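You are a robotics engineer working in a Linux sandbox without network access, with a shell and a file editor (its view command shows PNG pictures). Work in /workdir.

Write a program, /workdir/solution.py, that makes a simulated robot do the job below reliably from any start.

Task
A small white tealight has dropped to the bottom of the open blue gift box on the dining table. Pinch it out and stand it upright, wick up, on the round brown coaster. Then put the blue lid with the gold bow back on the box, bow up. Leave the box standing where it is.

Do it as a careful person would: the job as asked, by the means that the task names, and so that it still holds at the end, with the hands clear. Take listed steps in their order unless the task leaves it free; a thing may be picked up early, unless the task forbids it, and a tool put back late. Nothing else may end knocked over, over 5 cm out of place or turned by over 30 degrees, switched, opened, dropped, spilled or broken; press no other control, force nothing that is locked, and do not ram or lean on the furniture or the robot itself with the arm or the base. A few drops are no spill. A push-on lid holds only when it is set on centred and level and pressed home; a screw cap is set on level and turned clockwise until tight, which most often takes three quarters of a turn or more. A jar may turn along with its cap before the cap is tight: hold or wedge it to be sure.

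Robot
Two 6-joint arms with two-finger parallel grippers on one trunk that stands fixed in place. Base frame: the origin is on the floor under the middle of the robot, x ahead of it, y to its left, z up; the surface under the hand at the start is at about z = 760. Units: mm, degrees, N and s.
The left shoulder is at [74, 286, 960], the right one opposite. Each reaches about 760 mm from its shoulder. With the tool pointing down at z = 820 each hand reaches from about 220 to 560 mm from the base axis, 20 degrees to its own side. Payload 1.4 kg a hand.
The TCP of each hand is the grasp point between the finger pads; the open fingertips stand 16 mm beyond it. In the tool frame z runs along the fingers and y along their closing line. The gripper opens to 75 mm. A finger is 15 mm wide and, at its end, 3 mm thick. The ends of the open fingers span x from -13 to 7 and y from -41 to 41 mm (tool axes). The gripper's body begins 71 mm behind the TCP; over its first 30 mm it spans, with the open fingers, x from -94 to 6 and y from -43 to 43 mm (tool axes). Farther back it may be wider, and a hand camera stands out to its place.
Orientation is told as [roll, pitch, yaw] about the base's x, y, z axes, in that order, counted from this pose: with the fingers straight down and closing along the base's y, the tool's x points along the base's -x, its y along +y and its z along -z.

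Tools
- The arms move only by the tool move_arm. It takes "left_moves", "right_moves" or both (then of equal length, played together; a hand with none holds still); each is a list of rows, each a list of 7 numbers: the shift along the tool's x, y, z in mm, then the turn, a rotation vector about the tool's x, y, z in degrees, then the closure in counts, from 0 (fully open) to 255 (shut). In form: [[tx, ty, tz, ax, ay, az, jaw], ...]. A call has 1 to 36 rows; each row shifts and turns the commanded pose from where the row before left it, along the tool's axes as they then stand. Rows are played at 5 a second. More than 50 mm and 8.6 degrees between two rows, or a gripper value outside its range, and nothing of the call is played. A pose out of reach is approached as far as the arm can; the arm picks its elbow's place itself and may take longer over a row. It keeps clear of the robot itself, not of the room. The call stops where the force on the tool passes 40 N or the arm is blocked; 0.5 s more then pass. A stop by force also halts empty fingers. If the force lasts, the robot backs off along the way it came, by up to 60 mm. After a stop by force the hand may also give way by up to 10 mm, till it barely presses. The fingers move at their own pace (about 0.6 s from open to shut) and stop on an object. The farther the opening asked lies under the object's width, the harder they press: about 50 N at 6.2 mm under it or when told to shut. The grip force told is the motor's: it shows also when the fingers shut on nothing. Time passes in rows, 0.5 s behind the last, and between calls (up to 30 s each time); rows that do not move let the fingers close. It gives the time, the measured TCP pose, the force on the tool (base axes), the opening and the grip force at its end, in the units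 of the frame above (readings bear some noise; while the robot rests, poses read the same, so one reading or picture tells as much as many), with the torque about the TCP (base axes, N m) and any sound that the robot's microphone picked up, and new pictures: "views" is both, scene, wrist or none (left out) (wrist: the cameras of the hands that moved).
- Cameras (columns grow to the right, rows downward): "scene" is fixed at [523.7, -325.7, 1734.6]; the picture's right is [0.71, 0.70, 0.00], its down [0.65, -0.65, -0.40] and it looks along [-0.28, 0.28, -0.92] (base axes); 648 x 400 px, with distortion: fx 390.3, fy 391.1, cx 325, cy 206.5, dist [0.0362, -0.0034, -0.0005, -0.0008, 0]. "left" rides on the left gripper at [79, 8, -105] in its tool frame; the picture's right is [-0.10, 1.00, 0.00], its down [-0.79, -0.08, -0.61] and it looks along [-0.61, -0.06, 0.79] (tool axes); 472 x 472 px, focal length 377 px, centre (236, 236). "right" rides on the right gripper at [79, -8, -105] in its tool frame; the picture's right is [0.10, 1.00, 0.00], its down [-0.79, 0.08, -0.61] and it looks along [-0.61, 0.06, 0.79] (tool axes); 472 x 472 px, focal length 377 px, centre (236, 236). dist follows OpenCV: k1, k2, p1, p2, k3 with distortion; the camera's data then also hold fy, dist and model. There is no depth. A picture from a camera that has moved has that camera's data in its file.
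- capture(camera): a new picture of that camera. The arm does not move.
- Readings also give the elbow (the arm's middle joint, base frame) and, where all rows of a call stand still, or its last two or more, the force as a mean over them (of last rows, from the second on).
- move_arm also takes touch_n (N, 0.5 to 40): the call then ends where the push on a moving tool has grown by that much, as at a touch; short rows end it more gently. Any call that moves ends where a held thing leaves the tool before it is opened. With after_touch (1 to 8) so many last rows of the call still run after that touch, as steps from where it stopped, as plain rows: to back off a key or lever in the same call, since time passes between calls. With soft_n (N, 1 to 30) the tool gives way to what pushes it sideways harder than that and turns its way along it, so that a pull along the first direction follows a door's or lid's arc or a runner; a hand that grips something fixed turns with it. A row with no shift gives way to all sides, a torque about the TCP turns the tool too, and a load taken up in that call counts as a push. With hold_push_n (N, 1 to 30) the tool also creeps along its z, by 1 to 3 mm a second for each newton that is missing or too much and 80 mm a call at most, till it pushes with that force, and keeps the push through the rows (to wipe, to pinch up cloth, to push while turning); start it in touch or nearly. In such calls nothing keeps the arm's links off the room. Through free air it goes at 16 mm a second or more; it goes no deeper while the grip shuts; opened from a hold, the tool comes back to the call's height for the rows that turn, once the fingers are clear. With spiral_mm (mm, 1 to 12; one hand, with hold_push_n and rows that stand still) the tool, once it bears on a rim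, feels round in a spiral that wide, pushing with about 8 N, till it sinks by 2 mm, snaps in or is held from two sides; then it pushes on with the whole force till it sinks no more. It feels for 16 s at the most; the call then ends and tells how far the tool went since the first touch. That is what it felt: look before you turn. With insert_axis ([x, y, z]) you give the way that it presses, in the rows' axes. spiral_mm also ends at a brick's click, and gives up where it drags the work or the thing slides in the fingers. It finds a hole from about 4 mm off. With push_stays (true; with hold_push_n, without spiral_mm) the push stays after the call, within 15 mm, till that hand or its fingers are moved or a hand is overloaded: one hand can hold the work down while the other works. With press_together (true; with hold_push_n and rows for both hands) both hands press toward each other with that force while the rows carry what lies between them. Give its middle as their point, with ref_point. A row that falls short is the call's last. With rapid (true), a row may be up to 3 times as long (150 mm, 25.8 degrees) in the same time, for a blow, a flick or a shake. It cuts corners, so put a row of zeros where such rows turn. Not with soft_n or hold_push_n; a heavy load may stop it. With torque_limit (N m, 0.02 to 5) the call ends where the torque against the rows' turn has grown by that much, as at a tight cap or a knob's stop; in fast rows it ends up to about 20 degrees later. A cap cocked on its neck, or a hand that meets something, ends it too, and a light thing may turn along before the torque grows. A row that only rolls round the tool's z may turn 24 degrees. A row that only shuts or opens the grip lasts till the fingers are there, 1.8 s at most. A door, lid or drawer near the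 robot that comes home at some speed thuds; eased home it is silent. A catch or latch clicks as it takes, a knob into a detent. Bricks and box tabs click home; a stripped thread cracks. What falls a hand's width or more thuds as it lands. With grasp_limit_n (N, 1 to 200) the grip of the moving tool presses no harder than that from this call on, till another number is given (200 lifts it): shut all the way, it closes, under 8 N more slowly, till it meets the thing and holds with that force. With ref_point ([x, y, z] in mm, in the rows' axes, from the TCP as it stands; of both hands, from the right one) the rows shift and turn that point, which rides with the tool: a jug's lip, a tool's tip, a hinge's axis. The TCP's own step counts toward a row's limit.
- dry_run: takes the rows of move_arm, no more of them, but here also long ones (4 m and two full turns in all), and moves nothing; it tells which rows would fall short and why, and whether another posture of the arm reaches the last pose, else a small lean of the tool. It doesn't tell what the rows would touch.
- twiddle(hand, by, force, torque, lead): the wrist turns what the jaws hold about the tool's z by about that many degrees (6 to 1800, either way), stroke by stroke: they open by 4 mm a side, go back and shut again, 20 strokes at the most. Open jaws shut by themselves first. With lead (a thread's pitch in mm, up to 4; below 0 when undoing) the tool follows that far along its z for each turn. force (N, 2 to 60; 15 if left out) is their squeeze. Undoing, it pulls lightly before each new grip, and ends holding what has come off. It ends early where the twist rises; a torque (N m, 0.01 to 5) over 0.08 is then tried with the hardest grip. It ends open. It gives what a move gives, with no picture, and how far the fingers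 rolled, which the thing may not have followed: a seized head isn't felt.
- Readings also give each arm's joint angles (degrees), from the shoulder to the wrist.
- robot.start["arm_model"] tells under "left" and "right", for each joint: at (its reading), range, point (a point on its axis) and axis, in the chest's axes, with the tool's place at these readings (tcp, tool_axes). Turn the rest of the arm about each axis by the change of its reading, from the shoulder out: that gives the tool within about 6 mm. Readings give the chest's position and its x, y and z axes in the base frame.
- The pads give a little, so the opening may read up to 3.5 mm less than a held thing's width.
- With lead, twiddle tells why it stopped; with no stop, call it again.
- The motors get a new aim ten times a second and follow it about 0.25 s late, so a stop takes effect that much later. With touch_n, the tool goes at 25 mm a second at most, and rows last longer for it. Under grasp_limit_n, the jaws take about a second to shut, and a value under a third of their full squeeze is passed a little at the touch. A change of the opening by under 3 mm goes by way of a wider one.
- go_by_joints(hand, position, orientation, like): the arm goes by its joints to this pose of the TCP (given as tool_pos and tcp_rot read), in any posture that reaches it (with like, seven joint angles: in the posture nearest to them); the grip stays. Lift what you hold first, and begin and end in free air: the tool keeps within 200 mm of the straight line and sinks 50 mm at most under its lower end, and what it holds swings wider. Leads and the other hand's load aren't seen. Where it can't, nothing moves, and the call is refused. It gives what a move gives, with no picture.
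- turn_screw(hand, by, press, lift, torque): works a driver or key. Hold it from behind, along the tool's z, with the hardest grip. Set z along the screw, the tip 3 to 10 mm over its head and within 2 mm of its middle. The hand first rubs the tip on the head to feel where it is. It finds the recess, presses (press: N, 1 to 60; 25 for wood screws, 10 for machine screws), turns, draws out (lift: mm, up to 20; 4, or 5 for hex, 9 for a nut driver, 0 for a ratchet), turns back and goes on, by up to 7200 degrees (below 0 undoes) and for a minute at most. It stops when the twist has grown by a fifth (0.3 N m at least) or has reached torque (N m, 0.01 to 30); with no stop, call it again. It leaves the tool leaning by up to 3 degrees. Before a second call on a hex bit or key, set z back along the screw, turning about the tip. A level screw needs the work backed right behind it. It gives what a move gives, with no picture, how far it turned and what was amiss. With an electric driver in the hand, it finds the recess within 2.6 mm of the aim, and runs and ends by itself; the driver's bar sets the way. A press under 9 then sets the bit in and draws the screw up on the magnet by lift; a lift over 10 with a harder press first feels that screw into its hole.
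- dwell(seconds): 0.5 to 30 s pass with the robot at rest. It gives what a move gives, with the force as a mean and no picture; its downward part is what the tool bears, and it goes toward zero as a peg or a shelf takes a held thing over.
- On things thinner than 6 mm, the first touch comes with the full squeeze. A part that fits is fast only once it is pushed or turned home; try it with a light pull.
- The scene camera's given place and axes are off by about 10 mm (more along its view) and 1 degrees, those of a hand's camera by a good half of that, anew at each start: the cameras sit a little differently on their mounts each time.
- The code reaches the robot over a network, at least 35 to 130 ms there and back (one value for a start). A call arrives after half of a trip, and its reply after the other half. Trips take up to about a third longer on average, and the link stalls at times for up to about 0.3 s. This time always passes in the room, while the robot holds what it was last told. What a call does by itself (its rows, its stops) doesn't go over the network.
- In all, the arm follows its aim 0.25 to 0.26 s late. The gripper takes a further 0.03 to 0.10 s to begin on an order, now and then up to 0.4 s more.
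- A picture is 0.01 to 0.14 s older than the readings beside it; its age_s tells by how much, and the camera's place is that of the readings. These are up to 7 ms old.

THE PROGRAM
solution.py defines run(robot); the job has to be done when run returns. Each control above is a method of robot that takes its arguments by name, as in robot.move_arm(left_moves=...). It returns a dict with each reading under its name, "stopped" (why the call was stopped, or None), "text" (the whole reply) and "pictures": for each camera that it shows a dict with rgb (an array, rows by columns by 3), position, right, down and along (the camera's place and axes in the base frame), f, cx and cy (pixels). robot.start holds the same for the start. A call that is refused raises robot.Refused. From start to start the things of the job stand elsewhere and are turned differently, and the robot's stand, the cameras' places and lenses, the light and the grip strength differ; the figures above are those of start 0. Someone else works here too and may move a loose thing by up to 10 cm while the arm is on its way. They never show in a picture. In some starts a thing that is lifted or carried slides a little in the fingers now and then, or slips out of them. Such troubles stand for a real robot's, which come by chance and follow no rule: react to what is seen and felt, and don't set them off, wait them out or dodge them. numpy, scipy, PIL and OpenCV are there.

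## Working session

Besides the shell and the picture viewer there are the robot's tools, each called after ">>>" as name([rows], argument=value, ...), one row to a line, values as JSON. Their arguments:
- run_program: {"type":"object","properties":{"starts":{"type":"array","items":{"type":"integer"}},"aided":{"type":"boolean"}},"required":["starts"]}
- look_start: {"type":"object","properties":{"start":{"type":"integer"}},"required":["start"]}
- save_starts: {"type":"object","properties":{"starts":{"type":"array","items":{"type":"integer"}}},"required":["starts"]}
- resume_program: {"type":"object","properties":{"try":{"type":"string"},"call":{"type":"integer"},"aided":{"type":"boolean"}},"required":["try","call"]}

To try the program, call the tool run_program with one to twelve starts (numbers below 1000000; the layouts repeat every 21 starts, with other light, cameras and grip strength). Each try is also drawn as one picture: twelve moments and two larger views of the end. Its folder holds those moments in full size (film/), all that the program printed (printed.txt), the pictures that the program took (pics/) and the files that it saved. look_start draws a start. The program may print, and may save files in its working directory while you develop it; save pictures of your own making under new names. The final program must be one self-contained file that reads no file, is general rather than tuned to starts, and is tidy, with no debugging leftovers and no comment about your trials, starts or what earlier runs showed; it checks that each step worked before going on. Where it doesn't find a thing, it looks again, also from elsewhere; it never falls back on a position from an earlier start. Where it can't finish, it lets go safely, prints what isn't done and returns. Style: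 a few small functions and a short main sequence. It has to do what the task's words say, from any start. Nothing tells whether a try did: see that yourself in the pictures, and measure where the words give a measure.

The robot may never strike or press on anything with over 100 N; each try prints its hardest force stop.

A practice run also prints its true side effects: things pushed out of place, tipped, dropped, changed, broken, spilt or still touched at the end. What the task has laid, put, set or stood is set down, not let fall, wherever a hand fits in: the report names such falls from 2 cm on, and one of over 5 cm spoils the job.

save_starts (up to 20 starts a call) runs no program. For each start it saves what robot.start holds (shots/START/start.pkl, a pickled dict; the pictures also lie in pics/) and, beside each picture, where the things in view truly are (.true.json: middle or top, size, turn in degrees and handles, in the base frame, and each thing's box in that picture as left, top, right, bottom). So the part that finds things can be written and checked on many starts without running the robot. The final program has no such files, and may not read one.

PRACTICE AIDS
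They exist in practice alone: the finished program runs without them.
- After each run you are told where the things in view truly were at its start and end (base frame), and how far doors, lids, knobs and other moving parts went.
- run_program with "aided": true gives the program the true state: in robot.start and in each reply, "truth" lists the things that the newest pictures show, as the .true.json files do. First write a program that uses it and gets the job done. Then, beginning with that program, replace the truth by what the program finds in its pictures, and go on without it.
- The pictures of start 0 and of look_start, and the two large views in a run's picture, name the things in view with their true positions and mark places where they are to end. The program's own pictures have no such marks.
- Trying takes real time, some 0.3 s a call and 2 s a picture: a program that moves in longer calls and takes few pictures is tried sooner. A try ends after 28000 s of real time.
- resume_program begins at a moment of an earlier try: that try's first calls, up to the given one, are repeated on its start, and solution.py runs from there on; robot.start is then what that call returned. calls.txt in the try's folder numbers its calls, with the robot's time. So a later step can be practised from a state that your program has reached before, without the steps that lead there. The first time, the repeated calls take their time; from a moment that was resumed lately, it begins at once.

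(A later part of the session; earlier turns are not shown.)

>>> run_program(starts=[1,3,6,8,9,10,11,12,13,14,15,16], aided=true)

```text
start 1: the program ran to its end; ended at 94 s after 79 calls; force stops 0; side effects: none; picture: runs/010_start1/film.png
truly, at the start (base frame, mm): tealight middle [520.0, -162.0, 772.0], turned -90.0 degrees; coaster top [570.0, -339.0, 766.0], turned 52.0 degrees; box lid middle [517.0, 78.0, 786.0], turned 38.0 degrees; gift box middle [520.0, -162.0, 808.0], turned -90.0 degrees; napkin ring middle [370.0, -282.0, 774.0], turned -90.0 degrees; coaster middle [570.0, -339.0, 763.0], turned 52.0 degrees
truly, at the end (base frame, mm): tealight middle [567.0, -338.0, 774.0], turned -89.0 degrees; coaster top [570.0, -339.0, 766.0], turned 52.0 degrees; box lid middle [525.0, -160.0, 857.0], turned 1.0 degrees; gift box middle [525.0, -159.0, 808.0], turned -89.0 degrees; napkin ring middle [370.0, -282.0, 774.0], turned -90.0 degrees; coaster middle [570.0, -339.0, 763.0], turned 52.0 degrees; jar lid middle [692.0, 400.0, 816.0], turned -10.0 degrees
52 m111 miss [-2.1 -0.8 -2.3] w 16.2
  look 18 l lid_on_box<measure<hook_lid mount 0.94 light [567.0, -338.0, 774.0] y-89.0 t0 | x lid [508.0, -172.0, 887.0] y0.0 t9 | t box [520.0, -162.0, 808.0] y-90.0 t0 | aster [570.0, -339.0, 763.0] y52.0 t0
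    track covered_box_edges 0.93 [ 516.1 -168.2  760. ] y-0.8 s0.1
    correct l [ 0.1  0.2 -0.   0.1 -0.   0. ] => [ 1.9 -1.5 -3.6] [ 0.2  1.1 -0.1]
    track lid_edges 0.81 [ -8.5  -9.3 100.6] y-0.2 s8.1
    correct r [-1.   1.5 -0.5  0.5  0.   0.5] => [-12.4  -3.2   2.6] [-0.7 -1.4 -0.3]
  move r hook_lid<seat_lid<shut_box t=81 [ 505.9 -171.7  906. ] y5 t52 m115 miss [-0.8 -1.5 -0.1] w 16.2
  look 19 l lid_on_box<measure<hook_lid mount 0.94 light [567.0, -338.0, 774.0] y-89.0 t0 | x lid [518.0, -166.0, 888.0] y0.0 t9 | t box [521.0, -162.0, 808.0] y-90.0 t0 | aster [570.0, -339.0, 763.0] y52.0 t0
    track covered_box_edges 0.93 [ 516.9 -168.4  760. ] y-0.5 s0.1
    correct l [ 0.9  0.1  0.  -0.   0.   0.4] => [ 2.4 -0.6 -3.5] [ 0.2  1.1 -0.5]
    track lid_edges 0.80 [  0.6  -1.1 101.6] y-0.2 s8.9
    correct r [ 0.6  1.6 -0.5 -0.1  0.2  0.4] => [-13.7  -4.4   2.5] [-0.5 -1.5 -0.8]
  move r hook_lid<seat_lid<shut_box t=84 [ 512.8 -164.9  888.8] y5 t45 m136 miss [-0.6 -1.2  0.7] w 16.2
  look 20 l lid_on_box<measure<hook_lid mount 0.97 light [567.0, -338.0, 774.0] y-89.0 t0 | x lid [524.0, -159.0, 870.0] y1.0 t1 | t box [524.0, -159.0, 808.0] y-89.0 t0 | aster [570.0, -339.0, 763.0] y52.0 t0
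    track covered_box_edges 0.93 [ 519.2 -165.   760.2] y-0.5 s0.1
    correct l [ 3.2  3.4  0.2 -0.1 -0.   0.4] => [ 0.9 -3.2 -3.5] [ 0.3  1.1 -0.9]
    track lid_edges 0.70 [ 0.2  1.1 83.7] y-0.0 s0.7
    correct r [ 3.   1.7  0.  -0.4 -0.3 -0. ] => [-15.7  -7.6   3. ] [-0.1 -1.2 -0.8]
    hook_lid True
  move r seat_lid<shut_box<attempt t=86 [ 508.7 -168.9  872.3] y5 t45 m131 miss [0.9 0.4 3. ] w 16.2
  grip r 45 -> 45.1
  look 21 l lid_on_box<seat_lid<shut_box mount 0.97 light [567.0, -338.0, 774.0] y-89.0 t0 | x lid [525.0, -160.0, 857.0] y1.0 t0 | t box [525.0, -159.0, 808.0] y-89.0 t0 | aster [570.0, -339.0, 763.0] y52.0 t0
    track covered_box_edges 0.93 [ 517.1 -168.5  760. ] y-0.7 s0.0
    correct l [ 1.1 -0.1  0.   0.   0.   0.1] => [ 0.1 -2.6 -3.6] [ 0.3  1.1 -1. ]
    track lid_edges 0.60 [ 1.1 -0.9 70.2] y0.0 s0.5
  move l park<retreat<run t=92 [296.9 328.2 956.4] y-1 t14 m60 miss [-0.1  1.7  0.6] w 75.0
  move r park<retreat<run t=94 [ 288. -338.  963.] y-1 t16 m61 miss [ 0.7 -0.1  1.9] w 75.0
real time 237

start 3: the program ran to its end; ended at 130 s after 120 calls; force stops 0; side effects: none; picture: runs/010_start3/film.png
truly, at the start (base frame, mm): tealight middle [520.0, -110.0, 772.0], turned -90.0 degrees; coaster top [589.0, -412.0, 766.0], turned -94.0 degrees; box lid middle [454.0, 143.0, 786.0], turned -23.0 degrees; gift box middle [520.0, -110.0, 808.0], turned -90.0 degrees; napkin ring middle [370.0, -230.0, 774.0], turned -90.0 degrees; coaster middle [589.0, -412.0, 763.0], turned -94.0 degrees
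truly, at the end (base frame, mm): tealight middle [584.0, -408.0, 774.0], turned -103.0 degrees; coaster top [589.0, -412.0, 766.0], turned -94.0 degrees; box lid middle [541.0, -97.0, 857.0], turned 3.0 degrees; gift box middle [540.0, -97.0, 808.0], turned -87.0 degrees; napkin ring middle [370.0, -230.0, 774.0], turned -90.0 degrees; coaster middle [589.0, -412.0, 763.0], turned -94.0 degrees; jar lid middle [692.0, 450.0, 816.0], turned -10.0 degrees
ss [-1.7 -2.1 -5.1] w 16.3
  look 33 l lid_on_box<measure<hook_lid mount 0.98 light [584.0, -408.0, 774.0] y-103.0 t0 | x lid [527.0, -113.0, 884.0] y2.0 t9 | t box [538.0, -99.0, 808.0] y-88.0 t0 | aster [589.0, -412.0, 763.0] y-94.0 t0
    track covered_box_edges 0.93 [ 515.1 -109.7  760.1] y3.3 s0.1
    correct l [0.  0.  0.1 0.1 0.1 0. ] => [-20.   -4.3  -4.2] [-0.6  3.9  2.8]
    track lid_edges 0.78 [ -8.1 -11.4  97.7] y-0.5 s8.1
    correct r [-1.4  2.5 -0.6  0.5  0.3  0.8] => [-28.5  -9.3   2.2] [ 1.6 -0.3 -2.1]
  move r hook_lid<seat_lid<shut_box t=117 [ 505.2 -114.4  905.2] y9 t52 m134 miss [-1.  -1.7 -2.4] w 16.3
  look 34 l lid_on_box<measure<hook_lid mount 0.98 light [584.0, -408.0, 774.0] y-103.0 t0 | x lid [536.0, -103.0, 885.0] y3.0 t9 | t box [539.0, -99.0, 808.0] y-88.0 t0 | aster [589.0, -412.0, 763.0] y-94.0 t0
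    track covered_box_edges 0.93 [ 515.8 -109.6  760.1] y3.5 s0.1
    correct l [ 0.7  0.1  0.1 -0.1 -0.   0.2] => [-19.5  -4.   -4. ] [-0.5  4.   2.5]
    track lid_edges 0.71 [-0.3 -0.1 98.9] y0.3 s8.6
    correct r [ 1.   0.7  0.  -0.1 -0.2 -0.1] => [-28.6 -10.7   2.4] [ 1.7 -0.1 -1.9]
  move r hook_lid<seat_lid<shut_box t=119 [ 511.5 -107.3  888.1] y9 t45 m129 miss [-2.8 -0.8 -0.2] w 16.3
  look 35 l lid_on_box<measure<hook_lid mount 0.98 light [584.0, -408.0, 774.0] y-103.0 t0 | x lid [540.0, -97.0, 869.0] y3.0 t1 | t box [540.0, -97.0, 808.0] y-87.0 t0 | aster [589.0, -412.0, 763.0] y-94.0 t0
    track covered_box_edges 0.93 [ 516.3 -108.1  759.9] y3.3 s0.2
    correct l [ 1.3  1.5 -0.1 -0.2  0.   0. ] => [-20.8  -6.5  -3.3] [-0.4  3.9  2.5]
    track lid_edges 0.73 [ 0.7  0.8 82.6] y0.1 s0.4
    correct r [ 0.1  2.6  0.2 -0.3  0.5  0.2] => [-30.2 -14.    1.3] [ 2.  -0.6 -2.1]
    hook_lid True
  move r seat_lid<shut_box<attempt t=122 [ 507.7 -111.5  871.6] y9 t45 m136 miss [ 0.3 -0.3  3.6] w 16.3
  grip r 45 -> 45.2
  look 36 l lid_on_box<seat_lid<shut_box mount 0.98 light [584.0, -408.0, 774.0] y-103.0 t0 | x lid [541.0, -97.0, 857.0] y3.0 t0 | t box [540.0, -97.0, 808.0] y-87.0 t0 | aster [589.0, -412.0, 763.0] y-94.0 t0
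    track covered_box_edges 0.93 [ 515.5 -109.1  760.1] y3.4 s0.2
    correct l [ 0.4  0.6  0.1  0.2 -0.   0.1] => [-20.7  -5.8  -4.1] [-0.5  3.9  2.4]
    track lid_edges 0.61 [ 0.7 -0.7 70.1] y-0.3 s0.4
  move l park<retreat<run t=127 [267.6 322.4 956.3] y2 t11 m60 miss [ 1.6 -0.2 -0.5] w 75.0
  move r park<retreat<run t=130 [ 271.6 -338.1  961.4] y-2 t16 m60 miss [ 1.2 -0.9  0.7] w 75.0
real time 315

start 6: the program ran to its end; ended at 91 s after 82 calls; force stops 0; side effects: none; picture: runs/010_start6/film.png
truly, at the start (base frame, mm): tealight middle [520.0, -143.0, 772.0], turned -90.0 degrees; coaster top [561.0, -358.0, 766.0], turned 25.0 degrees; box lid middle [404.0, 117.0, 786.0], turned 60.0 degrees; gift box middle [520.0, -143.0, 808.0], turned -90.0 degrees; napkin ring middle [370.0, -263.0, 774.0], turned -90.0 degrees; coaster middle [561.0, -358.0, 763.0], turned 25.0 degrees
truly, at the end (base frame, mm): tealight middle [556.0, -355.0, 774.0], turned -101.0 degrees; coaster top [561.0, -358.0, 766.0], turned 25.0 degrees; box lid middle [523.0, -139.0, 857.0], turned 1.0 degrees; gift box middle [523.0, -140.0, 808.0], turned -89.0 degrees; napkin ring middle [370.0, -263.0, 774.0], turned -90.0 degrees; coaster middle [561.0, -358.0, 763.0], turned 25.0 degrees
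1 t51 m121 miss [-0.7 -0.5 -1.6] w 14.6
  look 18 l lid_on_box<measure<hook_lid mount 0.97 light [556.0, -355.0, 774.0] y-101.0 t0 | x lid [510.0, -155.0, 888.0] y0.0 t9 | t box [520.0, -143.0, 808.0] y-90.0 t0 | aster [561.0, -358.0, 763.0] y25.0 t0
    track covered_box_edges 0.93 [ 509.1 -153.2  760. ] y1.2 s0.0
    correct l [-0.  0. -0. -0.  0. -0.] => [-25.8 -17.1   2.5] [-0.2 -3.5  1. ]
    track lid_edges 0.82 [ -7.1  -9.7 101.4] y0.2 s8.6
    correct r [-1.   2.  -0.7 -0.1  0.1  0.2] => [-21.  -14.6   4.3] [ 2.3 -2.4  0.4]
  move r hook_lid<seat_lid<shut_box t=79 [ 496.3 -158.   919.1] y1 t51 m127 miss [-0.9 -1.4 -1.6] w 14.6
  look 19 l lid_on_box<measure<hook_lid mount 0.97 light [556.0, -355.0, 774.0] y-101.0 t0 | x lid [517.0, -145.0, 886.0] y0.0 t9 | t box [521.0, -143.0, 808.0] y-90.0 t0 | aster [561.0, -358.0, 763.0] y25.0 t0
    track covered_box_edges 0.93 [ 509.9 -152.6  760. ] y1.2 s0.0
    correct l [ 0.7  0.6 -0.  -0.  -0.   0.1] => [-26.2 -17.5   2.5] [-0.2 -3.5  1. ]
    track lid_edges 0.79 [-0.2 -0.1 99.6] y0.2 s8.4
    correct r [1.  0.5 0.2 0.1 0.  0.2] => [-22.2 -14.5   4. ] [ 2.2 -2.4  0.3]
  move r hook_lid<seat_lid<shut_box t=81 [ 504.4 -149.6  902.2] y1 t44 m139 miss [-1.6 -1.3 -0.5] w 14.6
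  look 20 l lid_on_box<measure<hook_lid mount 0.97 light [556.0, -355.0, 774.0] y-101.0 t0 | x lid [523.0, -139.0, 869.0] y1.0 t0 | t box [523.0, -140.0, 808.0] y-89.0 t0 | aster [561.0, -358.0, 763.0] y25.0 t0
    track covered_box_edges 0.93 [ 511.  -150.7  760. ] y1.6 s0.0
    correct l [ 1.9  2.5  0.  -0.   0.   0.4] => [-26.5 -18.9   2.5] [-0.1 -3.5  0.5]
    track lid_edges 0.76 [ 0.1  0.6 81.8] y-0.2 s0.6
    correct r [ 1.8  1.7  0.6 -0.2  0.   0.5] => [-24.  -16.2   3.3] [ 2.4 -2.5 -0.2]
    hook_lid True
  move r seat_lid<shut_box<attempt t=83 [ 500.5 -153.6  885.7] y1 t44 m145 miss [0.4 0.7 2.2] w 14.6
  grip r 45 -> 44.7
  look 21 l lid_on_box<seat_lid<shut_box mount 0.97 light [556.0, -355.0, 774.0] y-101.0 t0 | x lid [523.0, -139.0, 857.0] y1.0 t0 | t box [523.0, -140.0, 808.0] y-89.0 t0 | aster [561.0, -358.0, 763.0] y25.0 t0
    track covered_box_edges 0.93 [ 509.7 -152.6  760. ] y1.3 s0.1
    correct l [ 0.5  0.5  0.   0.  -0.1  0.1] => [-26.1 -18.9   2.6] [-0.2 -3.4  0.4]
    track lid_edges 0.76 [ 0.2  0.5 69.9] y0.0 s0.2
  move l park<retreat<run t=88 [284.3 310.6 962.9] y0 t18 m61 miss [-1.5  0.9 -3.8] w 75.0
  move r park<retreat<run t=91 [ 283.4 -339.1  963.7] y-0 t17 m61 miss [ 1.9 -2.7  3.2] w 74.6
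real time 210

start 8: the program ran to its end; ended at 134 s after 107 calls; force stops 0; side effects: none; picture: runs/010_start8/film.png
truly, at the start (base frame, mm): tealight middle [470.0, -133.0, 772.0], turned -90.0 degrees; coaster top [418.0, -371.0, 766.0], turned -49.0 degrees; box lid middle [407.0, 178.0, 786.0], turned 169.0 degrees; gift box middle [470.0, -133.0, 808.0], turned -90.0 degrees; napkin ring middle [320.0, -253.0, 774.0], turned -90.0 degrees; coaster middle [418.0, -371.0, 763.0], turned -49.0 degrees
truly, at the end (base frame, mm): tealight middle [419.0, -373.0, 774.0], turned -102.0 degrees; coaster top [418.0, -371.0, 766.0], turned -49.0 degrees; box lid middle [475.0, -136.0, 857.0], turned 90.0 degrees; gift box middle [474.0, -136.0, 808.0], turned -90.0 degrees; napkin ring middle [320.0, -253.0, 774.0], turned -90.0 degrees; coaster middle [418.0, -371.0, 763.0], turned -49.0 degrees
m89 miss [-0.3  0.9 -0.2] w 16.4
  look 27 r lid_on_box<measure<hook_lid mount 1.00 light [419.0, -373.0, 774.0] y-102.0 t0 | x lid [459.0, -124.0, 891.0] y90.0 t9 | t box [470.0, -133.0, 808.0] y-90.0 t0 | aster [418.0, -371.0, 763.0] y-49.0 t0
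    track covered_box_edges 0.90 [ 473.3 -119.2  760.1] y1.8 s0.0
    correct r [-0.   0.   0.1  0.   0.   0. ] => [16.5 15.2 -4.9] [-1.2  3.5  0.6]
    track lid_edges 0.74 [ -6.8   7.  104.5] y-89.6 s9.4
    correct l [-1.2 -0.2 -2.  -0.2  0.2  0. ] => [ 2.9  9.1 -5.5] [ 2.9 -1.   0.8]
  move l hook_lid<seat_lid<shut_box t=120 [ 469.6 -108.7  904.9] y-81 t52 m77 miss [-0.7  1.1 -1. ] w 16.4
  look 28 r lid_on_box<measure<hook_lid mount 1.00 light [419.0, -373.0, 774.0] y-102.0 t0 | x lid [468.0, -132.0, 887.0] y90.0 t9 | t box [471.0, -134.0, 808.0] y-90.0 t0 | aster [418.0, -371.0, 763.0] y-49.0 t0
    track covered_box_edges 0.88 [ 474.8 -120.5  759.9] y1.7 s0.0
    correct r [ 1.4 -1.4 -0.1 -0.  -0.  -0. ] => [15.2 16.3 -5. ] [-1.1  3.5  0.6]
    track lid_edges 0.68 [  0.1   0.3 100.1] y-89.6 s8.7
    correct l [1.1 1.4 0.1 0.  0.  0. ] => [ 1.6 10.2 -5.9] [ 2.8 -1.   0.7]
  move l hook_lid<seat_lid<shut_box t=122 [ 476.5 -115.2  887.8] y-82 t45 m36 miss [-1.2  1.3  0.1] w 16.4
  look 29 r lid_on_box<measure<hook_lid mount 1.00 light [419.0, -373.0, 774.0] y-102.0 t0 | x lid [474.0, -136.0, 870.0] y90.0 t0 | t box [473.0, -136.0, 808.0] y-90.0 t0 | aster [418.0, -371.0, 763.0] y-49.0 t0
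    track covered_box_edges 0.93 [ 474.9 -120.3  759.9] y1.5 s0.1
    correct r [ 1.6 -1.1 -0.1  0.1  0.  -0.3] => [14.7 17.  -4.6] [-1.2  3.5  0.9]
    track lid_edges 0.61 [ 1.5  0.5 83.3] y-90.1 s0.4
    correct l [ 3.1  1.2 -0.2  0.2  0.2  0. ] => [ 1. 14. -6.] [ 2.6 -0.8  0.7]
    hook_lid True
  move l seat_lid<shut_box<attempt t=125 [ 472.4 -111.3  871.3] y-82 t45 m43 miss [ 0.6 -0.2  2.1] w 16.4
  grip l 45 -> 45.4
  look 30 r lid_on_box<seat_lid<shut_box mount 1.00 light [419.0, -373.0, 774.0] y-102.0 t0 | x lid [475.0, -136.0, 857.0] y90.0 t0 | t box [474.0, -136.0, 808.0] y-90.0 t0 | aster [418.0, -371.0, 763.0] y-49.0 t0
    track covered_box_edges 0.93 [ 473.9 -119.3  759.9] y1.8 s0.1
    correct r [ 0.6 -0.2 -0.1 -0.1  0.   0.1] => [13.7 16.9 -4.8] [-1.1  3.5  0.8]
    track lid_edges 0.70 [ 1.3  0.7 69.8] y-89.9 s0.1
  move l park<retreat<run t=132 [303.3 351.9 954.2] y1 t16 m60 miss [3.8 1.5 6.3] w 75.0
  move r park<retreat<run t=134 [ 303.2 -316.6  955.5] y1 t11 m61 miss [-0.6 -0.3 -1. ] w 75.0
real time 306

start 9: the program ran to its end; ended at 87 s after 78 calls; force stops 0; side effects: none; picture: runs/010_start9/film.png
truly, at the start (base frame, mm): tealight middle [470.0, -57.0, 772.0], turned -90.0 degrees; coaster top [329.0, -302.0, 766.0], turned -96.0 degrees; box lid middle [343.0, 191.0, 786.0], turned -13.0 degrees; gift box middle [470.0, -57.0, 808.0], turned -90.0 degrees; napkin ring middle [320.0, -177.0, 774.0], turned -90.0 degrees; coaster middle [329.0, -302.0, 763.0], turned -96.0 degrees
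truly, at the end (base frame, mm): tealight middle [324.0, -299.0, 774.0], turned -89.0 degrees; coaster top [330.0, -302.0, 766.0], turned -96.0 degrees; box lid middle [472.0, -59.0, 857.0], turned 0.0 degrees; gift box middle [472.0, -60.0, 808.0], turned -90.0 degrees; coaster middle [330.0, -302.0, 763.0], turned -96.0 degrees; napkin ring middle [320.0, -177.0, 774.0], turned -90.0 degrees; jar lid middle [642.0, 450.0, 816.0], turned -10.0 degrees; small snowy fir tree middle [735.0, 324.0, 950.0], turned -115.0 degrees
73 [442.9 -60.1 907.6] y4 t46 m96 miss [-0.9  1.9 -5.5] w 16.4
  look 18 r lid_on_box<measure<hook_lid mount 1.00 light [324.0, -299.0, 774.0] y-89.0 t0 | x lid [459.0, -47.0, 885.0] y0.0 t9 | t box [470.0, -57.0, 808.0] y-90.0 t0 | aster [330.0, -302.0, 763.0] y-96.0 t0
    track covered_box_edges 0.81 [462.3 -71.4 760. ] y-1.2 s0.1
    correct r [ 0.1 -0.   0.   0.  -0.  -0. ] => [-23.  -11.    2.8] [-0.4 -4.2 -0.1]
    track lid_edges 0.79 [-7.6  9.1 97.9] y-0.5 s8.6
    correct l [-0.6 -0.1 -0.9  0.1  0.   0.1] => [ 0.5 -4.2 -8.1] [-1.7  2.1  0.8]
  move l hook_lid<seat_lid<shut_box t=75 [451.7 -69.3 906.6] y4 t46 m84 miss [-2.9  1.  -1. ] w 16.4
  look 19 r lid_on_box<measure<hook_lid mount 1.00 light [324.0, -299.0, 774.0] y-89.0 t0 | x lid [467.0, -55.0, 887.0] y0.0 t8 | t box [470.0, -57.0, 808.0] y-90.0 t0 | aster [330.0, -302.0, 763.0] y-96.0 t0
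    track covered_box_edges 0.81 [462.4 -71.6 760.1] y-1.1 s0.0
    correct r [ 0.1 -0.1  0.1 -0.   0.   0.1] => [-23.5 -10.9   2.6] [-0.4 -4.3 -0.2]
    track lid_edges 0.74 [ -0.2   0.1 100.4] y-0.2 s8.4
    correct l [-0.9 -1.3  0.  -0.1 -0.  -0.3] => [ 1.5 -3.6 -8. ] [-1.6  2.2  1.1]
  move l hook_lid<seat_lid<shut_box t=77 [458.5 -76.3 889.3] y5 t40 m44 miss [-0.5  2.4 -1. ] w 16.4
  look 20 r lid_on_box<measure<hook_lid mount 1.00 light [324.0, -299.0, 774.0] y-89.0 t0 | x lid [472.0, -60.0, 870.0] y0.0 t1 | t box [472.0, -59.0, 808.0] y-90.0 t0 | aster [330.0, -302.0, 763.0] y-96.0 t0
    track covered_box_edges 0.86 [464.  -73.4 759.9] y-1.2 s0.2
    correct r [ 1.8 -2.  -0.1 -0.2  0.1 -0. ] => [-25.6  -9.8   1.9] [-0.2 -4.3 -0.2]
    track lid_edges 0.63 [ 1.3  0.4 82.3] y0.3 s0.7
    correct l [ 2.1 -1.7 -0.2 -0.4  0.1 -0.3] => [-0.9 -3.7 -8. ] [-1.3  2.   1.4]
    hook_lid True
  move l seat_lid<shut_box<attempt t=79 [454.6 -72.3 872.8] y5 t40 m54 miss [ 0.3 -0.3  2.2] w 16.4
  grip l 45 -> 45.2
  look 21 r lid_on_box<seat_lid<shut_box mount 1.00 light [324.0, -299.0, 774.0] y-89.0 t0 | x lid [472.0, -59.0, 857.0] y0.0 t0 | t box [472.0, -60.0, 808.0] y-90.0 t0 | aster [330.0, -302.0, 763.0] y-96.0 t0
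    track covered_box_edges 0.81 [462.7 -71.9 760.1] y-1.3 s0.1
    correct r [ 0.5 -0.5  0.1  0.1 -0.1 -0.1] => [-25.4  -8.8   2.5] [-0.3 -4.3 -0.1]
    track lid_edges 0.64 [ 0.4  1.7 69.4] y-0.1 s0.1
  move l park<retreat<run t=85 [293.1 322.4 952.2] y1 t13 m60 miss [5.  0.5 5.5] w 75.0
  move r park<retreat<run t=87 [ 287.4 -339.7  963. ] y-0 t19 m60 miss [ 0.7 -0.1 -5.5] w 75.0
real time 209

start 10: the program ran to its end; ended at 111 s after 99 calls; force stops 0; side effects: none; picture: runs/010_start10/film.png
truly, at the start (base frame, mm): tealight middle [520.0, 170.0, 772.0], turned -90.0 degrees; coaster top [479.0, 1.0, 766.0], turned 153.0 degrees; box lid middle [441.0, 402.0, 786.0], turned -33.0 degrees; gift box middle [520.0, 170.0, 808.0], turned -90.0 degrees; napkin ring middle [370.0, 50.0, 774.0], turned -90.0 degrees; coaster middle [479.0, 1.0, 763.0], turned 153.0 degrees
truly, at the end (base frame, mm): tealight middle [479.0, -3.0, 774.0], turned -128.0 degrees; coaster top [479.0, 1.0, 766.0], turned 153.0 degrees; box lid middle [522.0, 167.0, 857.0], turned 0.0 degrees; gift box middle [522.0, 168.0, 808.0], turned -90.0 degrees; napkin ring middle [370.0, 50.0, 774.0], turned -90.0 degrees; coaster middle [479.0, 1.0, 763.0], turned 153.0 degrees
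seat_lid<shut_box t=97 [516.5 172.4 915.1] y-3 t30 m121 miss [0.3 0.3 0.3] w 15.0
  look 23 r lid_on_box<measure<hook_lid mount 1.00 light [479.0, -3.0, 774.0] y-128.0 t0 | x lid [510.0, 179.0, 891.0] y0.0 t9 | t box [520.0, 170.0, 808.0] y-90.0 t0 | aster [479.0, 1.0, 763.0] y153.0 t0
    track covered_box_edges 0.93 [533.3 158.6 760.1] y-2.0 s0.0
    correct r [ 0.   0.   0.1  0.   0.  -0. ] => [ 6.8 -2.5 -6.3] [-3.6 -1.1 -1.3]
    track lid_edges 0.84 [ -6.4   6.8 103.8] y-0.4 s9.2
    correct l [-0.1  0.6 -0.8  0.2  0.1 -0. ] => [24.8 -6.2 -6.7] [-0.1  4.  -0.5]
  move l hook_lid<seat_lid<shut_box t=99 [525.1 163.1 914.1] y-3 t30 m120 miss [-1.   0.9 -1.6] w 15.0
  look 24 r lid_on_box<measure<hook_lid mount 1.00 light [479.0, -3.0, 774.0] y-128.0 t0 | x lid [518.0, 174.0, 887.0] y1.0 t9 | t box [520.0, 170.0, 808.0] y-90.0 t0 | aster [479.0, 1.0, 763.0] y153.0 t0
    track covered_box_edges 0.93 [533.6 158.5 759.9] y-2.1 s0.1
    correct r [ 0.3 -0.1 -0.1 -0.  -0.1 -0.1] => [ 7.3 -3.  -6.1] [-3.5 -1.  -1.2]
    track lid_edges 0.79 [  1.4   1.4 100.4] y0.2 s8.9
    correct l [-0.4 -2.6 -0.7 -0.2  0.1 -0.4] => [24.9 -4.4 -6.2] [-0.   4.  -0.1]
  move l hook_lid<seat_lid<shut_box t=101 [532.6 155.1 896.7] y-2 t24 m88 miss [-1.3  2.2  0.2] w 15.0
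  look 25 r lid_on_box<measure<hook_lid mount 1.00 light [479.0, -3.0, 774.0] y-128.0 t0 | x lid [522.0, 168.0, 871.0] y0.0 t0 | t box [522.0, 169.0, 808.0] y-90.0 t0 | aster [479.0, 1.0, 763.0] y153.0 t0
    track covered_box_edges 0.93 [534.6 157.5 760.1] y-2.0 s0.1
    correct r [ 1.4 -1.   0.1  0.   0.1 -0. ] => [ 5.7 -1.7 -6.2] [-3.6 -1.1 -1.2]
    track lid_edges 0.62 [ 1.4  0.1 83.9] y0.3 s0.4
    correct l [ 1.3 -1.9 -0.7 -0.3  0.2 -0.2] => [23.  -3.5 -5.5] [0.2 3.8 0.1]
    hook_lid True
  move l seat_lid<shut_box<attempt t=103 [528.7 159.3 880.2] y-2 t24 m98 miss [ 1.  -0.3  2.2] w 15.0
  grip l 45 -> 45.0
  look 26 r lid_on_box<seat_lid<shut_box mount 1.00 light [479.0, -3.0, 774.0] y-128.0 t0 | x lid [522.0, 167.0, 857.0] y0.0 t0 | t box [522.0, 168.0, 808.0] y-90.0 t0 | aster [479.0, 1.0, 763.0] y153.0 t0
    track covered_box_edges 0.93 [533.5 157.5 760.2] y-2.2 s0.1
    correct r [ 0.2 -1.   0.2 -0.  -0.  -0.1] => [ 6.2 -1.3 -6.5] [-3.5 -1.1 -1. ]
    track lid_edges 0.68 [ 0.3  0.2 69.6] y0.1 s0.2
  move l park<retreat<run t=108 [311.5 327.2 954.8] y0 t11 m60 miss [ 1.6 -0.7  3.2] w 75.0
  move r park<retreat<run t=111 [ 309.2 -341.9  953.9] y-1 t16 m60 miss [ 0.1  1.2 -4.9] w 75.0
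real time 251

start 11: the program ran to its end; ended at 116 s after 100 calls; force stops 0; side effects: none; picture: runs/010_start11/film.png
truly, at the start (base frame, mm): tealight middle [520.0, -196.0, 772.0], turned -90.0 degrees; coaster top [469.0, -428.0, 766.0], turned 5.0 degrees; box lid middle [436.0, 78.0, 786.0], turned 39.0 degrees; gift box middle [520.0, -196.0, 808.0], turned -90.0 degrees; napkin ring middle [370.0, -316.0, 774.0], turned -90.0 degrees; coaster middle [469.0, -428.0, 763.0], turned 5.0 degrees
truly, at the end (base frame, mm): tealight middle [481.0, -435.0, 774.0], turned 168.0 degrees; coaster top [469.0, -428.0, 766.0], turned 5.0 degrees; box lid middle [524.0, -193.0, 857.0], turned 2.0 degrees; gift box middle [524.0, -194.0, 808.0], turned -88.0 degrees; napkin ring middle [370.0, -316.0, 774.0], turned -90.0 degrees; coaster middle [469.0, -428.0, 763.0], turned 5.0 degrees
.4] y2 t36 m136 miss [-0.4 -0.7 -0.2] w 15.5
  look 22 l lid_on_box<measure<hook_lid mount 1.00 light [481.0, -435.0, 774.0] y168.0 t0 | x lid [510.0, -207.0, 890.0] y0.0 t9 | t box [520.0, -196.0, 808.0] y-90.0 t0 | aster [469.0, -428.0, 763.0] y5.0 t0
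    track covered_box_edges 0.92 [ 530.7 -179.6  760. ] y-1.1 s0.1
    correct l [ 0.  -0.1  0.  -0.1 -0.   0. ] => [17.4 21.4 -1.8] [ 0.4 -1.  -3.8]
    track lid_edges 0.83 [ -5.8  -8.8 103.2] y0.4 s9.2
    correct r [-1.5  1.4 -0.8  0.1  0.3 -0. ] => [17.4 25.3 -6.7] [-3.7  3.  -1.2]
  move r hook_lid<seat_lid<shut_box t=104 [ 521.8 -182.7  907.4] y2 t36 m141 miss [-1.1 -1.1 -0.6] w 15.5
  look 23 l lid_on_box<measure<hook_lid mount 1.00 light [481.0, -435.0, 774.0] y168.0 t0 | x lid [518.0, -199.0, 888.0] y0.0 t9 | t box [521.0, -196.0, 808.0] y-90.0 t0 | aster [469.0, -428.0, 763.0] y5.0 t0
    track covered_box_edges 0.92 [ 531.8 -179.4  760. ] y-0.7 s0.1
    correct l [ 1.1  0.2 -0.  -0.   0.1  0.5] => [17.8 22.4 -1.9] [ 0.4 -1.  -4.3]
    track lid_edges 0.79 [  0.4  -1.2 100.7] y0.1 s9.1
    correct r [ 0.5  2.3 -0.  -0.1  0.3  0.4] => [15.9 23.2 -7.3] [-3.6  2.8 -1.7]
  move r hook_lid<seat_lid<shut_box t=106 [ 528.9 -175.9  890. ] y2 t29 m118 miss [-1.1 -2.2 -1.2] w 15.1
  look 24 l lid_on_box<measure<hook_lid mount 1.00 light [481.0, -435.0, 774.0] y168.0 t0 | x lid [524.0, -194.0, 870.0] y1.0 t0 | t box [523.0, -195.0, 808.0] y-89.0 t0 | aster [469.0, -428.0, 763.0] y5.0 t0
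    track covered_box_edges 0.90 [ 532.6 -178.4  760. ] y-0.7 s0.0
    correct l [ 1.8  1.2 -0.   0.  -0.   0.4] => [17.8 22.5 -1.9] [ 0.4 -1.  -4.7]
    track lid_edges 0.76 [ 1.   0.2 83.2] y0.1 s0.5
    correct r [ 1.8  1.7 -1.4  0.2 -0.2 -0.4] => [14.9 22.1 -5.8] [-3.8  3.  -1.3]
    hook_lid True
  move r seat_lid<shut_box<attempt t=108 [ 524.8 -179.8  873.5] y2 t29 m129 miss [0.8 0.5 2.7] w 15.1
  grip r 45 -> 45.4
  look 25 l lid_on_box<seat_lid<shut_box mount 1.00 light [481.0, -435.0, 774.0] y168.0 t0 | x lid [524.0, -193.0, 857.0] y2.0 t0 | t box [524.0, -194.0, 808.0] y-88.0 t0 | aster [469.0, -428.0, 763.0] y5.0 t0
    track covered_box_edges 0.92 [ 531.6 -178.6  759.9] y-0.5 s0.1
    correct l [ 0.9  0.9 -0.1  0.1 -0.1  0.7] => [20.1 24.1 -2. ] [ 0.3 -1.  -5.4]
    track lid_edges 0.73 [ 0.4  0.3 69.9] y0.1 s0.3
  move l park<retreat<run t=114 [323.1 354.8 958. ] y-5 t16 m60 miss [-0.7  1.  -1.4] w 74.9
  move r park<retreat<run t=116 [ 305.9 -319.3  954.8] y-1 t12 m60 miss [ 1.6 -1.4 -0.3] w 74.9
real time 258

start 12: the program ran to its end; ended at 505 s after 452 calls; force stops 0; side effects: none; picture: runs/010_start12/film.png
truly, at the start (base frame, mm): tealight middle [536.0, 0.0, 772.0], turned -90.0 degrees; coaster top [625.0, -285.0, 766.0], turned -2.0 degrees; box lid middle [504.0, 328.0, 786.0], turned 74.0 degrees; gift box middle [536.0, 0.0, 808.0], turned -90.0 degrees; napkin ring middle [386.0, -120.0, 774.0], turned -90.0 degrees; coaster middle [625.0, -285.0, 763.0], turned -2.0 degrees
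truly, at the end (base frame, mm): tealight middle [546.0, -4.0, 772.0], turned -90.0 degrees; coaster top [625.0, -285.0, 766.0], turned -2.0 degrees; box lid middle [504.0, 328.0, 786.0], turned 74.0 degrees; gift box middle [538.0, -1.0, 808.0], turned -90.0 degrees; napkin ring middle [386.0, -120.0, 774.0], turned -90.0 degrees; coaster middle [625.0, -285.0, 763.0], turned -2.0 degrees
 -0.  -0.1  0.  -0.  -0. ] => [  9.3 -32.2  -6.2] [4.5 0.9 0.3]
    find_light [ 7.2 -2.9  4. ] y-0.0 s0.0
  move l watch<look_into_box<fetch_light t=482 [509.5 -13.8 915.6] y-3 t18 m14 miss [ 1.1 -3.2  6.2] w 74.5
  look 81 l watch<look_into_box<fetch_light mount 0.95 light [545.0, -3.0, 772.0] y-90.0 t0 | x lid [504.0, 328.0, 786.0] y74.0 t0 | t box [538.0, -1.0, 808.0] y-90.0 t0 | aster [625.0, -285.0, 763.0] y-2.0 t0
    track box_edges 0.78 [543.6 -24.3 760.2] y-2.8 s0.2
    correct l [0.  0.  0.2 0.2 0.  0. ] => [  9.3 -31.   -6.5] [4.3 0.9 0.3]
    find_light [ 7.3 -2.9  4. ] y-0.0 s0.0
  move l travel<drag_light<fetch_light t=484 [541.8 -24.3 910. ] y-3 t30 m29 miss [ 0.9 -2.7  3.5] w 8.8
  move l travel<drag_light<fetch_light t=485 [541.8 -24.3 821.3] y-3 t30 m55 miss [ 2.4 -1.1  8.1] w 8.8
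  move l drag_light<fetch_light<stand_light t=486 [541.8 -24.3 800.3] y-3 t30 m59 miss [1.3 0.  5. ] w 8.8
    drag_light None
  move l watch<look_into_box<locate_light t=492 [509.8 -13.3 915.6] y-3 t18 m13 miss [-4.5 -1.4  0.6] w 74.8
  look 82 l watch<look_into_box<locate_light mount 0.95 light [545.0, -4.0, 772.0] y-90.0 t0 | x lid [504.0, 328.0, 786.0] y74.0 t0 | t box [538.0, -1.0, 808.0] y-90.0 t0 | aster [625.0, -285.0, 763.0] y-2.0 t0
    track box_edges 0.78 [542.7 -24.3 759.8] y-2.7 s0.1
    correct l [ 0.   0.  -0.2 -0.   0.1 -0. ] => [  8.9 -31.2  -6.3] [4.4 0.8 0.3]
    find_light [ 7.8 -2.6  4. ] y-0.0 s0.0
  move l watch<look_into_box<fetch_light t=494 [508.9 -13.4 915.6] y-3 t18 m13 miss [-3.1 -1.7  1.8] w 74.8
  look 83 l watch<look_into_box<fetch_light mount 0.95 light [545.0, -4.0, 772.0] y-90.0 t0 | x lid [504.0, 328.0, 786.0] y74.0 t0 | t box [538.0, -1.0, 808.0] y-90.0 t0 | aster [625.0, -285.0, 763.0] y-2.0 t0
    track box_edges 0.78 [542.6 -24.1 759.4] y-2.7 s0.1
    correct l [ 0.   0.  -0.6  0.1  0.1  0. ] => [  8.6 -30.5  -5.8] [4.2 0.8 0.3]
    find_light [ 7.9 -3.3  4. ] y-0.0 s0.0
  move l travel<drag_light<fetch_light t=495 [541.3 -24.5 910. ] y-3 t30 m28 miss [-2.3 -1.4 -3.3] w 7.1
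  move l travel<drag_light<fetch_light t=496 [541.3 -24.5 821.3] y-3 t30 m54 miss [ 0.1 -0.7  9.2] w 7.1
  move l drag_light<fetch_light<stand_light t=497 [541.3 -24.5 800.3] y-3 t30 m58 miss [ 0.1 -0.8  4.9] w 7.1
    drag_light None
Setback: the tealight was not caught
Not done: the tealight is not on the coaster, and the lid is not on the box.
  move l park<retreat<run t=505 [306.3 312.2 954.7] y0 t14 m61 miss [-2.8 -2.7  3. ] w 75.1
real time 827

start 13: the program ran to its end; ended at 97 s after 80 calls; force stops 0; side effects: none; picture: runs/010_start13/film.png
truly, at the start (base frame, mm): tealight middle [470.0, 145.0, 772.0], turned -90.0 degrees; coaster top [345.0, -79.0, 766.0], turned 108.0 degrees; box lid middle [458.0, 462.0, 786.0], turned 118.0 degrees; gift box middle [470.0, 145.0, 808.0], turned -90.0 degrees; coaster middle [345.0, -79.0, 763.0], turned 108.0 degrees; napkin ring middle [320.0, 25.0, 774.0], turned -90.0 degrees
truly, at the end (base frame, mm): tealight middle [348.0, -77.0, 774.0], turned -141.0 degrees; coaster top [345.0, -79.0, 766.0], turned 107.0 degrees; box lid middle [472.0, 141.0, 857.0], turned 90.0 degrees; gift box middle [474.0, 141.0, 808.0], turned -90.0 degrees; coaster middle [345.0, -79.0, 763.0], turned 107.0 degrees; napkin ring middle [320.0, 25.0, 774.0], turned -90.0 degrees; jar lid middle [642.0, 500.0, 816.0], turned -10.0 degrees
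2 [452.8 162.3 908.2] y-88 t31 m76 miss [-0.6  0.4  0.6] w 15.2
  look 18 r lid_on_box<measure<hook_lid mount 1.00 light [348.0, -77.0, 774.0] y-141.0 t0 | x lid [460.0, 156.0, 891.0] y89.0 t9 | t box [470.0, 145.0, 808.0] y-90.0 t0 | aster [345.0, -79.0, 763.0] y107.0 t0
    track covered_box_edges 0.93 [465.  144.9 760. ] y0.7 s0.1
    correct r [-0.  -0.1  0.   0.1 -0.   0. ] => [-1.9  2.2 -4.1] [-3.1 -2.   2.2]
    track lid_edges 0.75 [ -6.7   8.6 104.1] y90.1 s8.7
    correct l [-1.   1.2 -0.9  0.3 -0.1  0.3] => [-9.6 -0.5  0.9] [ 0.8 -1.7  0.2]
  move l hook_lid<seat_lid<shut_box t=83 [461.9 153.4 907.2] y-88 t31 m76 miss [0.5 0.1 0. ] w 15.0
  look 19 r lid_on_box<measure<hook_lid mount 1.00 light [348.0, -77.0, 774.0] y-141.0 t0 | x lid [469.0, 146.0, 888.0] y90.0 t9 | t box [472.0, 143.0, 808.0] y-90.0 t0 | aster [345.0, -79.0, 763.0] y107.0 t0
    track covered_box_edges 0.93 [466.9 142.7 760.1] y1.0 s0.1
    correct r [ 1.9 -2.3  0.1 -0.1  0.   0.3] => [-5.   4.8 -4.5] [-3.  -2.   1.9]
    track lid_edges 0.67 [  0.1  -0.2 101.8] y90.6 s9.0
    correct l [-1.8 -2.4 -0.6 -0.1 -0.2 -0.6] => [-11.9   2.    0.9] [ 0.6 -1.5  0.7]
  move l hook_lid<seat_lid<shut_box t=85 [469.  146.5 889.7] y-88 t25 m54 miss [-2.2  1.3  0.5] w 15.0
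  look 20 r lid_on_box<measure<hook_lid mount 1.00 light [348.0, -77.0, 774.0] y-141.0 t0 | x lid [474.0, 141.0, 870.0] y90.0 t0 | t box [473.0, 141.0, 808.0] y-90.0 t0 | aster [345.0, -79.0, 763.0] y107.0 t0
    track covered_box_edges 0.93 [466.4 143.2 759.9] y0.9 s0.0
    correct r [ 1.4 -1.8 -0.1  0.  -0.   0.2] => [-7.1  7.2 -4.2] [-3.  -2.   1.7]
    track lid_edges 0.63 [ 1.4  0.4 82.9] y89.8 s0.4
    correct l [-3.  -0.2  0.6 -0.  -0.1  0.2] => [-11.9   5.4   0.3] [ 0.5 -1.5  0.4]
    hook_lid True
  move l seat_lid<shut_box<attempt t=88 [464.9 150.5 873.2] y-88 t25 m62 miss [-0.   0.1  2. ] w 15.0
  grip l 45 -> 45.1
  look 21 r lid_on_box<seat_lid<shut_box mount 1.00 light [348.0, -77.0, 774.0] y-141.0 t0 | x lid [472.0, 141.0, 857.0] y90.0 t0 | t box [474.0, 141.0, 808.0] y-90.0 t0 | aster [345.0, -79.0, 763.0] y107.0 t0
    track covered_box_edges 0.93 [464.9 144.2 759.7] y0.7 s0.1
    correct r [-0.  -0.7 -0.3 -0.  -0.1  0. ] => [-6.8  7.9 -3.8] [-3.  -2.   1.7]
    track lid_edges 0.67 [-0.5  0.7 69.7] y89.9 s0.2
  move l park<retreat<run t=94 [292.7 337.  960.4] y0 t17 m60 miss [-0.9  0.4  1. ] w 75.0
  move r park<retreat<run t=97 [ 299.2 -331.   956.5] y2 t17 m61 miss [-0.3  0.1 -0.3] w 75.0
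real time 215

start 14: the program ran to its end; ended at 95 s after 79 calls; force stops 0; side effects: none; picture: runs/010_start14/film.png
truly, at the start (base frame, mm): tealight middle [520.0, -34.0, 772.0], turned -90.0 degrees; coaster top [482.0, -285.0, 766.0], turned -150.0 degrees; box lid middle [416.0, 226.0, 786.0], turned -20.0 degrees; gift box middle [520.0, -34.0, 808.0], turned -90.0 degrees; napkin ring middle [370.0, -154.0, 774.0], turned -90.0 degrees; coaster middle [482.0, -285.0, 763.0], turned -150.0 degrees
truly, at the end (base frame, mm): tealight middle [477.0, -283.0, 774.0], turned -86.0 degrees; coaster top [482.0, -285.0, 766.0], turned -150.0 degrees; box lid middle [522.0, -39.0, 857.0], turned 0.0 degrees; gift box middle [522.0, -38.0, 808.0], turned -90.0 degrees; napkin ring middle [370.0, -154.0, 774.0], turned -90.0 degrees; coaster middle [482.0, -285.0, 763.0], turned -150.0 degrees
.1 -21.2 906.9] y2 t51 m94 miss [-0.7  0.6  1. ] w 16.3
  look 18 r lid_on_box<measure<hook_lid mount 1.00 light [477.0, -283.0, 774.0] y-86.0 t0 | x lid [509.0, -24.0, 892.0] y0.0 t9 | t box [520.0, -34.0, 808.0] y-90.0 t0 | aster [482.0, -285.0, 763.0] y-150.0 t0
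    track covered_box_edges 0.81 [516.6 -33.3 759.9] y-3.8 s0.1
    correct r [ 0.   0.1 -0.1  0.1 -0.  -0. ] => [-19.2  12.3   0.4] [-1.4 -2.5 -1. ]
    track lid_edges 0.82 [ -6.7   8.7 104.7] y-0.3 s9.0
    correct l [-1.1 -1.2 -1.1  0.2  0.  -0.2] => [-1.8 11.5 -6.1] [-2.3  0.2 -0.9]
  move l hook_lid<seat_lid<shut_box t=81 [505.5 -30.8 905.9] y2 t51 m83 miss [-1.4  1.7 -0.9] w 16.3
  look 19 r lid_on_box<measure<hook_lid mount 1.00 light [477.0, -283.0, 774.0] y-86.0 t0 | x lid [517.0, -32.0, 887.0] y0.0 t9 | t box [520.0, -34.0, 808.0] y-90.0 t0 | aster [482.0, -285.0, 763.0] y-150.0 t0
    track covered_box_edges 0.81 [516.8 -34.  760.1] y-3.8 s0.1
    correct r [ 0.3 -0.5  0.1 -0.1  0.   0. ] => [-19.8  12.4  -0.1] [-1.3 -2.6 -1. ]
    track lid_edges 0.76 [  0.7   0.8 100. ] y-0.2 s8.5
    correct l [-0.4 -1.4  0.5 -0.2  0.  -0.2] => [-1.4 11.8 -6.6] [-2.1  0.2 -0.7]
  move l hook_lid<seat_lid<shut_box t=83 [511.8 -38.  888.7] y2 t45 m43 miss [-1.2  1.5 -0.7] w 16.3
  look 20 r lid_on_box<measure<hook_lid mount 1.00 light [477.0, -283.0, 774.0] y-86.0 t0 | x lid [521.0, -38.0, 870.0] y0.0 t0 | t box [521.0, -36.0, 808.0] y-90.0 t0 | aster [482.0, -285.0, 763.0] y-150.0 t0
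    track covered_box_edges 0.81 [517.5 -35.2 760. ] y-3.9 s0.1
    correct r [ 1.1 -1.7 -0.   0.1 -0.  -0.1] => [-20.3  14.6   0.5] [-1.4 -2.6 -0.9]
    track lid_edges 0.63 [ 1.  -0.1 82.4] y0.3 s0.3
    correct l [ 1.6 -2.5 -0.2 -0.2  0.2 -0.6] => [-3.4 12.9 -6.8] [-2.  -0.1 -0.2]
    hook_lid True
  move l seat_lid<shut_box<attempt t=86 [508.1 -33.8 872.2] y2 t45 m52 miss [ 0.8 -1.2  2.2] w 16.3
  grip l 45 -> 45.3
  look 21 r lid_on_box<seat_lid<shut_box mount 1.00 light [477.0, -283.0, 774.0] y-86.0 t0 | x lid [522.0, -39.0, 857.0] y0.0 t0 | t box [522.0, -38.0, 808.0] y-90.0 t0 | aster [482.0, -285.0, 763.0] y-150.0 t0
    track covered_box_edges 0.79 [516.8 -34.8 760.1] y-4.0 s0.2
    correct r [ 0.4 -1.4  0.1 -0.2  0.  -0.2] => [-20.1  14.3  -0.5] [-1.2 -2.6 -0.7]
    track lid_edges 0.62 [ 1.   0.1 69.6] y0.1 s0.3
  move l park<retreat<run t=92 [296.8 337.  953.3] y-0 t15 m61 miss [2.1 1.3 1.7] w 75.0
  move r park<retreat<run t=95 [ 287.7 -319.4  959.8] y-1 t18 m60 miss [ 2.  -3.6 -0.7] w 75.0
real time 209

start 15: the program ran to its end; ended at 118 s after 102 calls; force stops 0; side effects: none; picture: runs/010_start15/film.png
truly, at the start (base frame, mm): tealight middle [520.0, 192.0, 772.0], turned -90.0 degrees; coaster top [469.0, -104.0, 766.0], turned 157.0 degrees; box lid middle [505.0, 431.0, 786.0], turned -38.0 degrees; gift box middle [520.0, 192.0, 808.0], turned -90.0 degrees; coaster middle [469.0, -104.0, 763.0], turned 157.0 degrees; napkin ring middle [370.0, 72.0, 774.0], turned -90.0 degrees
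truly, at the end (base frame, mm): tealight middle [480.0, -113.0, 774.0], turned -139.0 degrees; coaster top [472.0, -107.0, 766.0], turned 156.0 degrees; box lid middle [521.0, 187.0, 857.0], turned -1.0 degrees; napkin ring middle [370.0, 72.0, 774.0], turned -90.0 degrees; coaster middle [472.0, -107.0, 763.0], turned 156.0 degrees; jar lid middle [692.0, 450.0, 816.0], turned -10.0 degrees
.4 909.2] y-3 t31 m123 miss [-2.   0.3 -1.6] w 15.0
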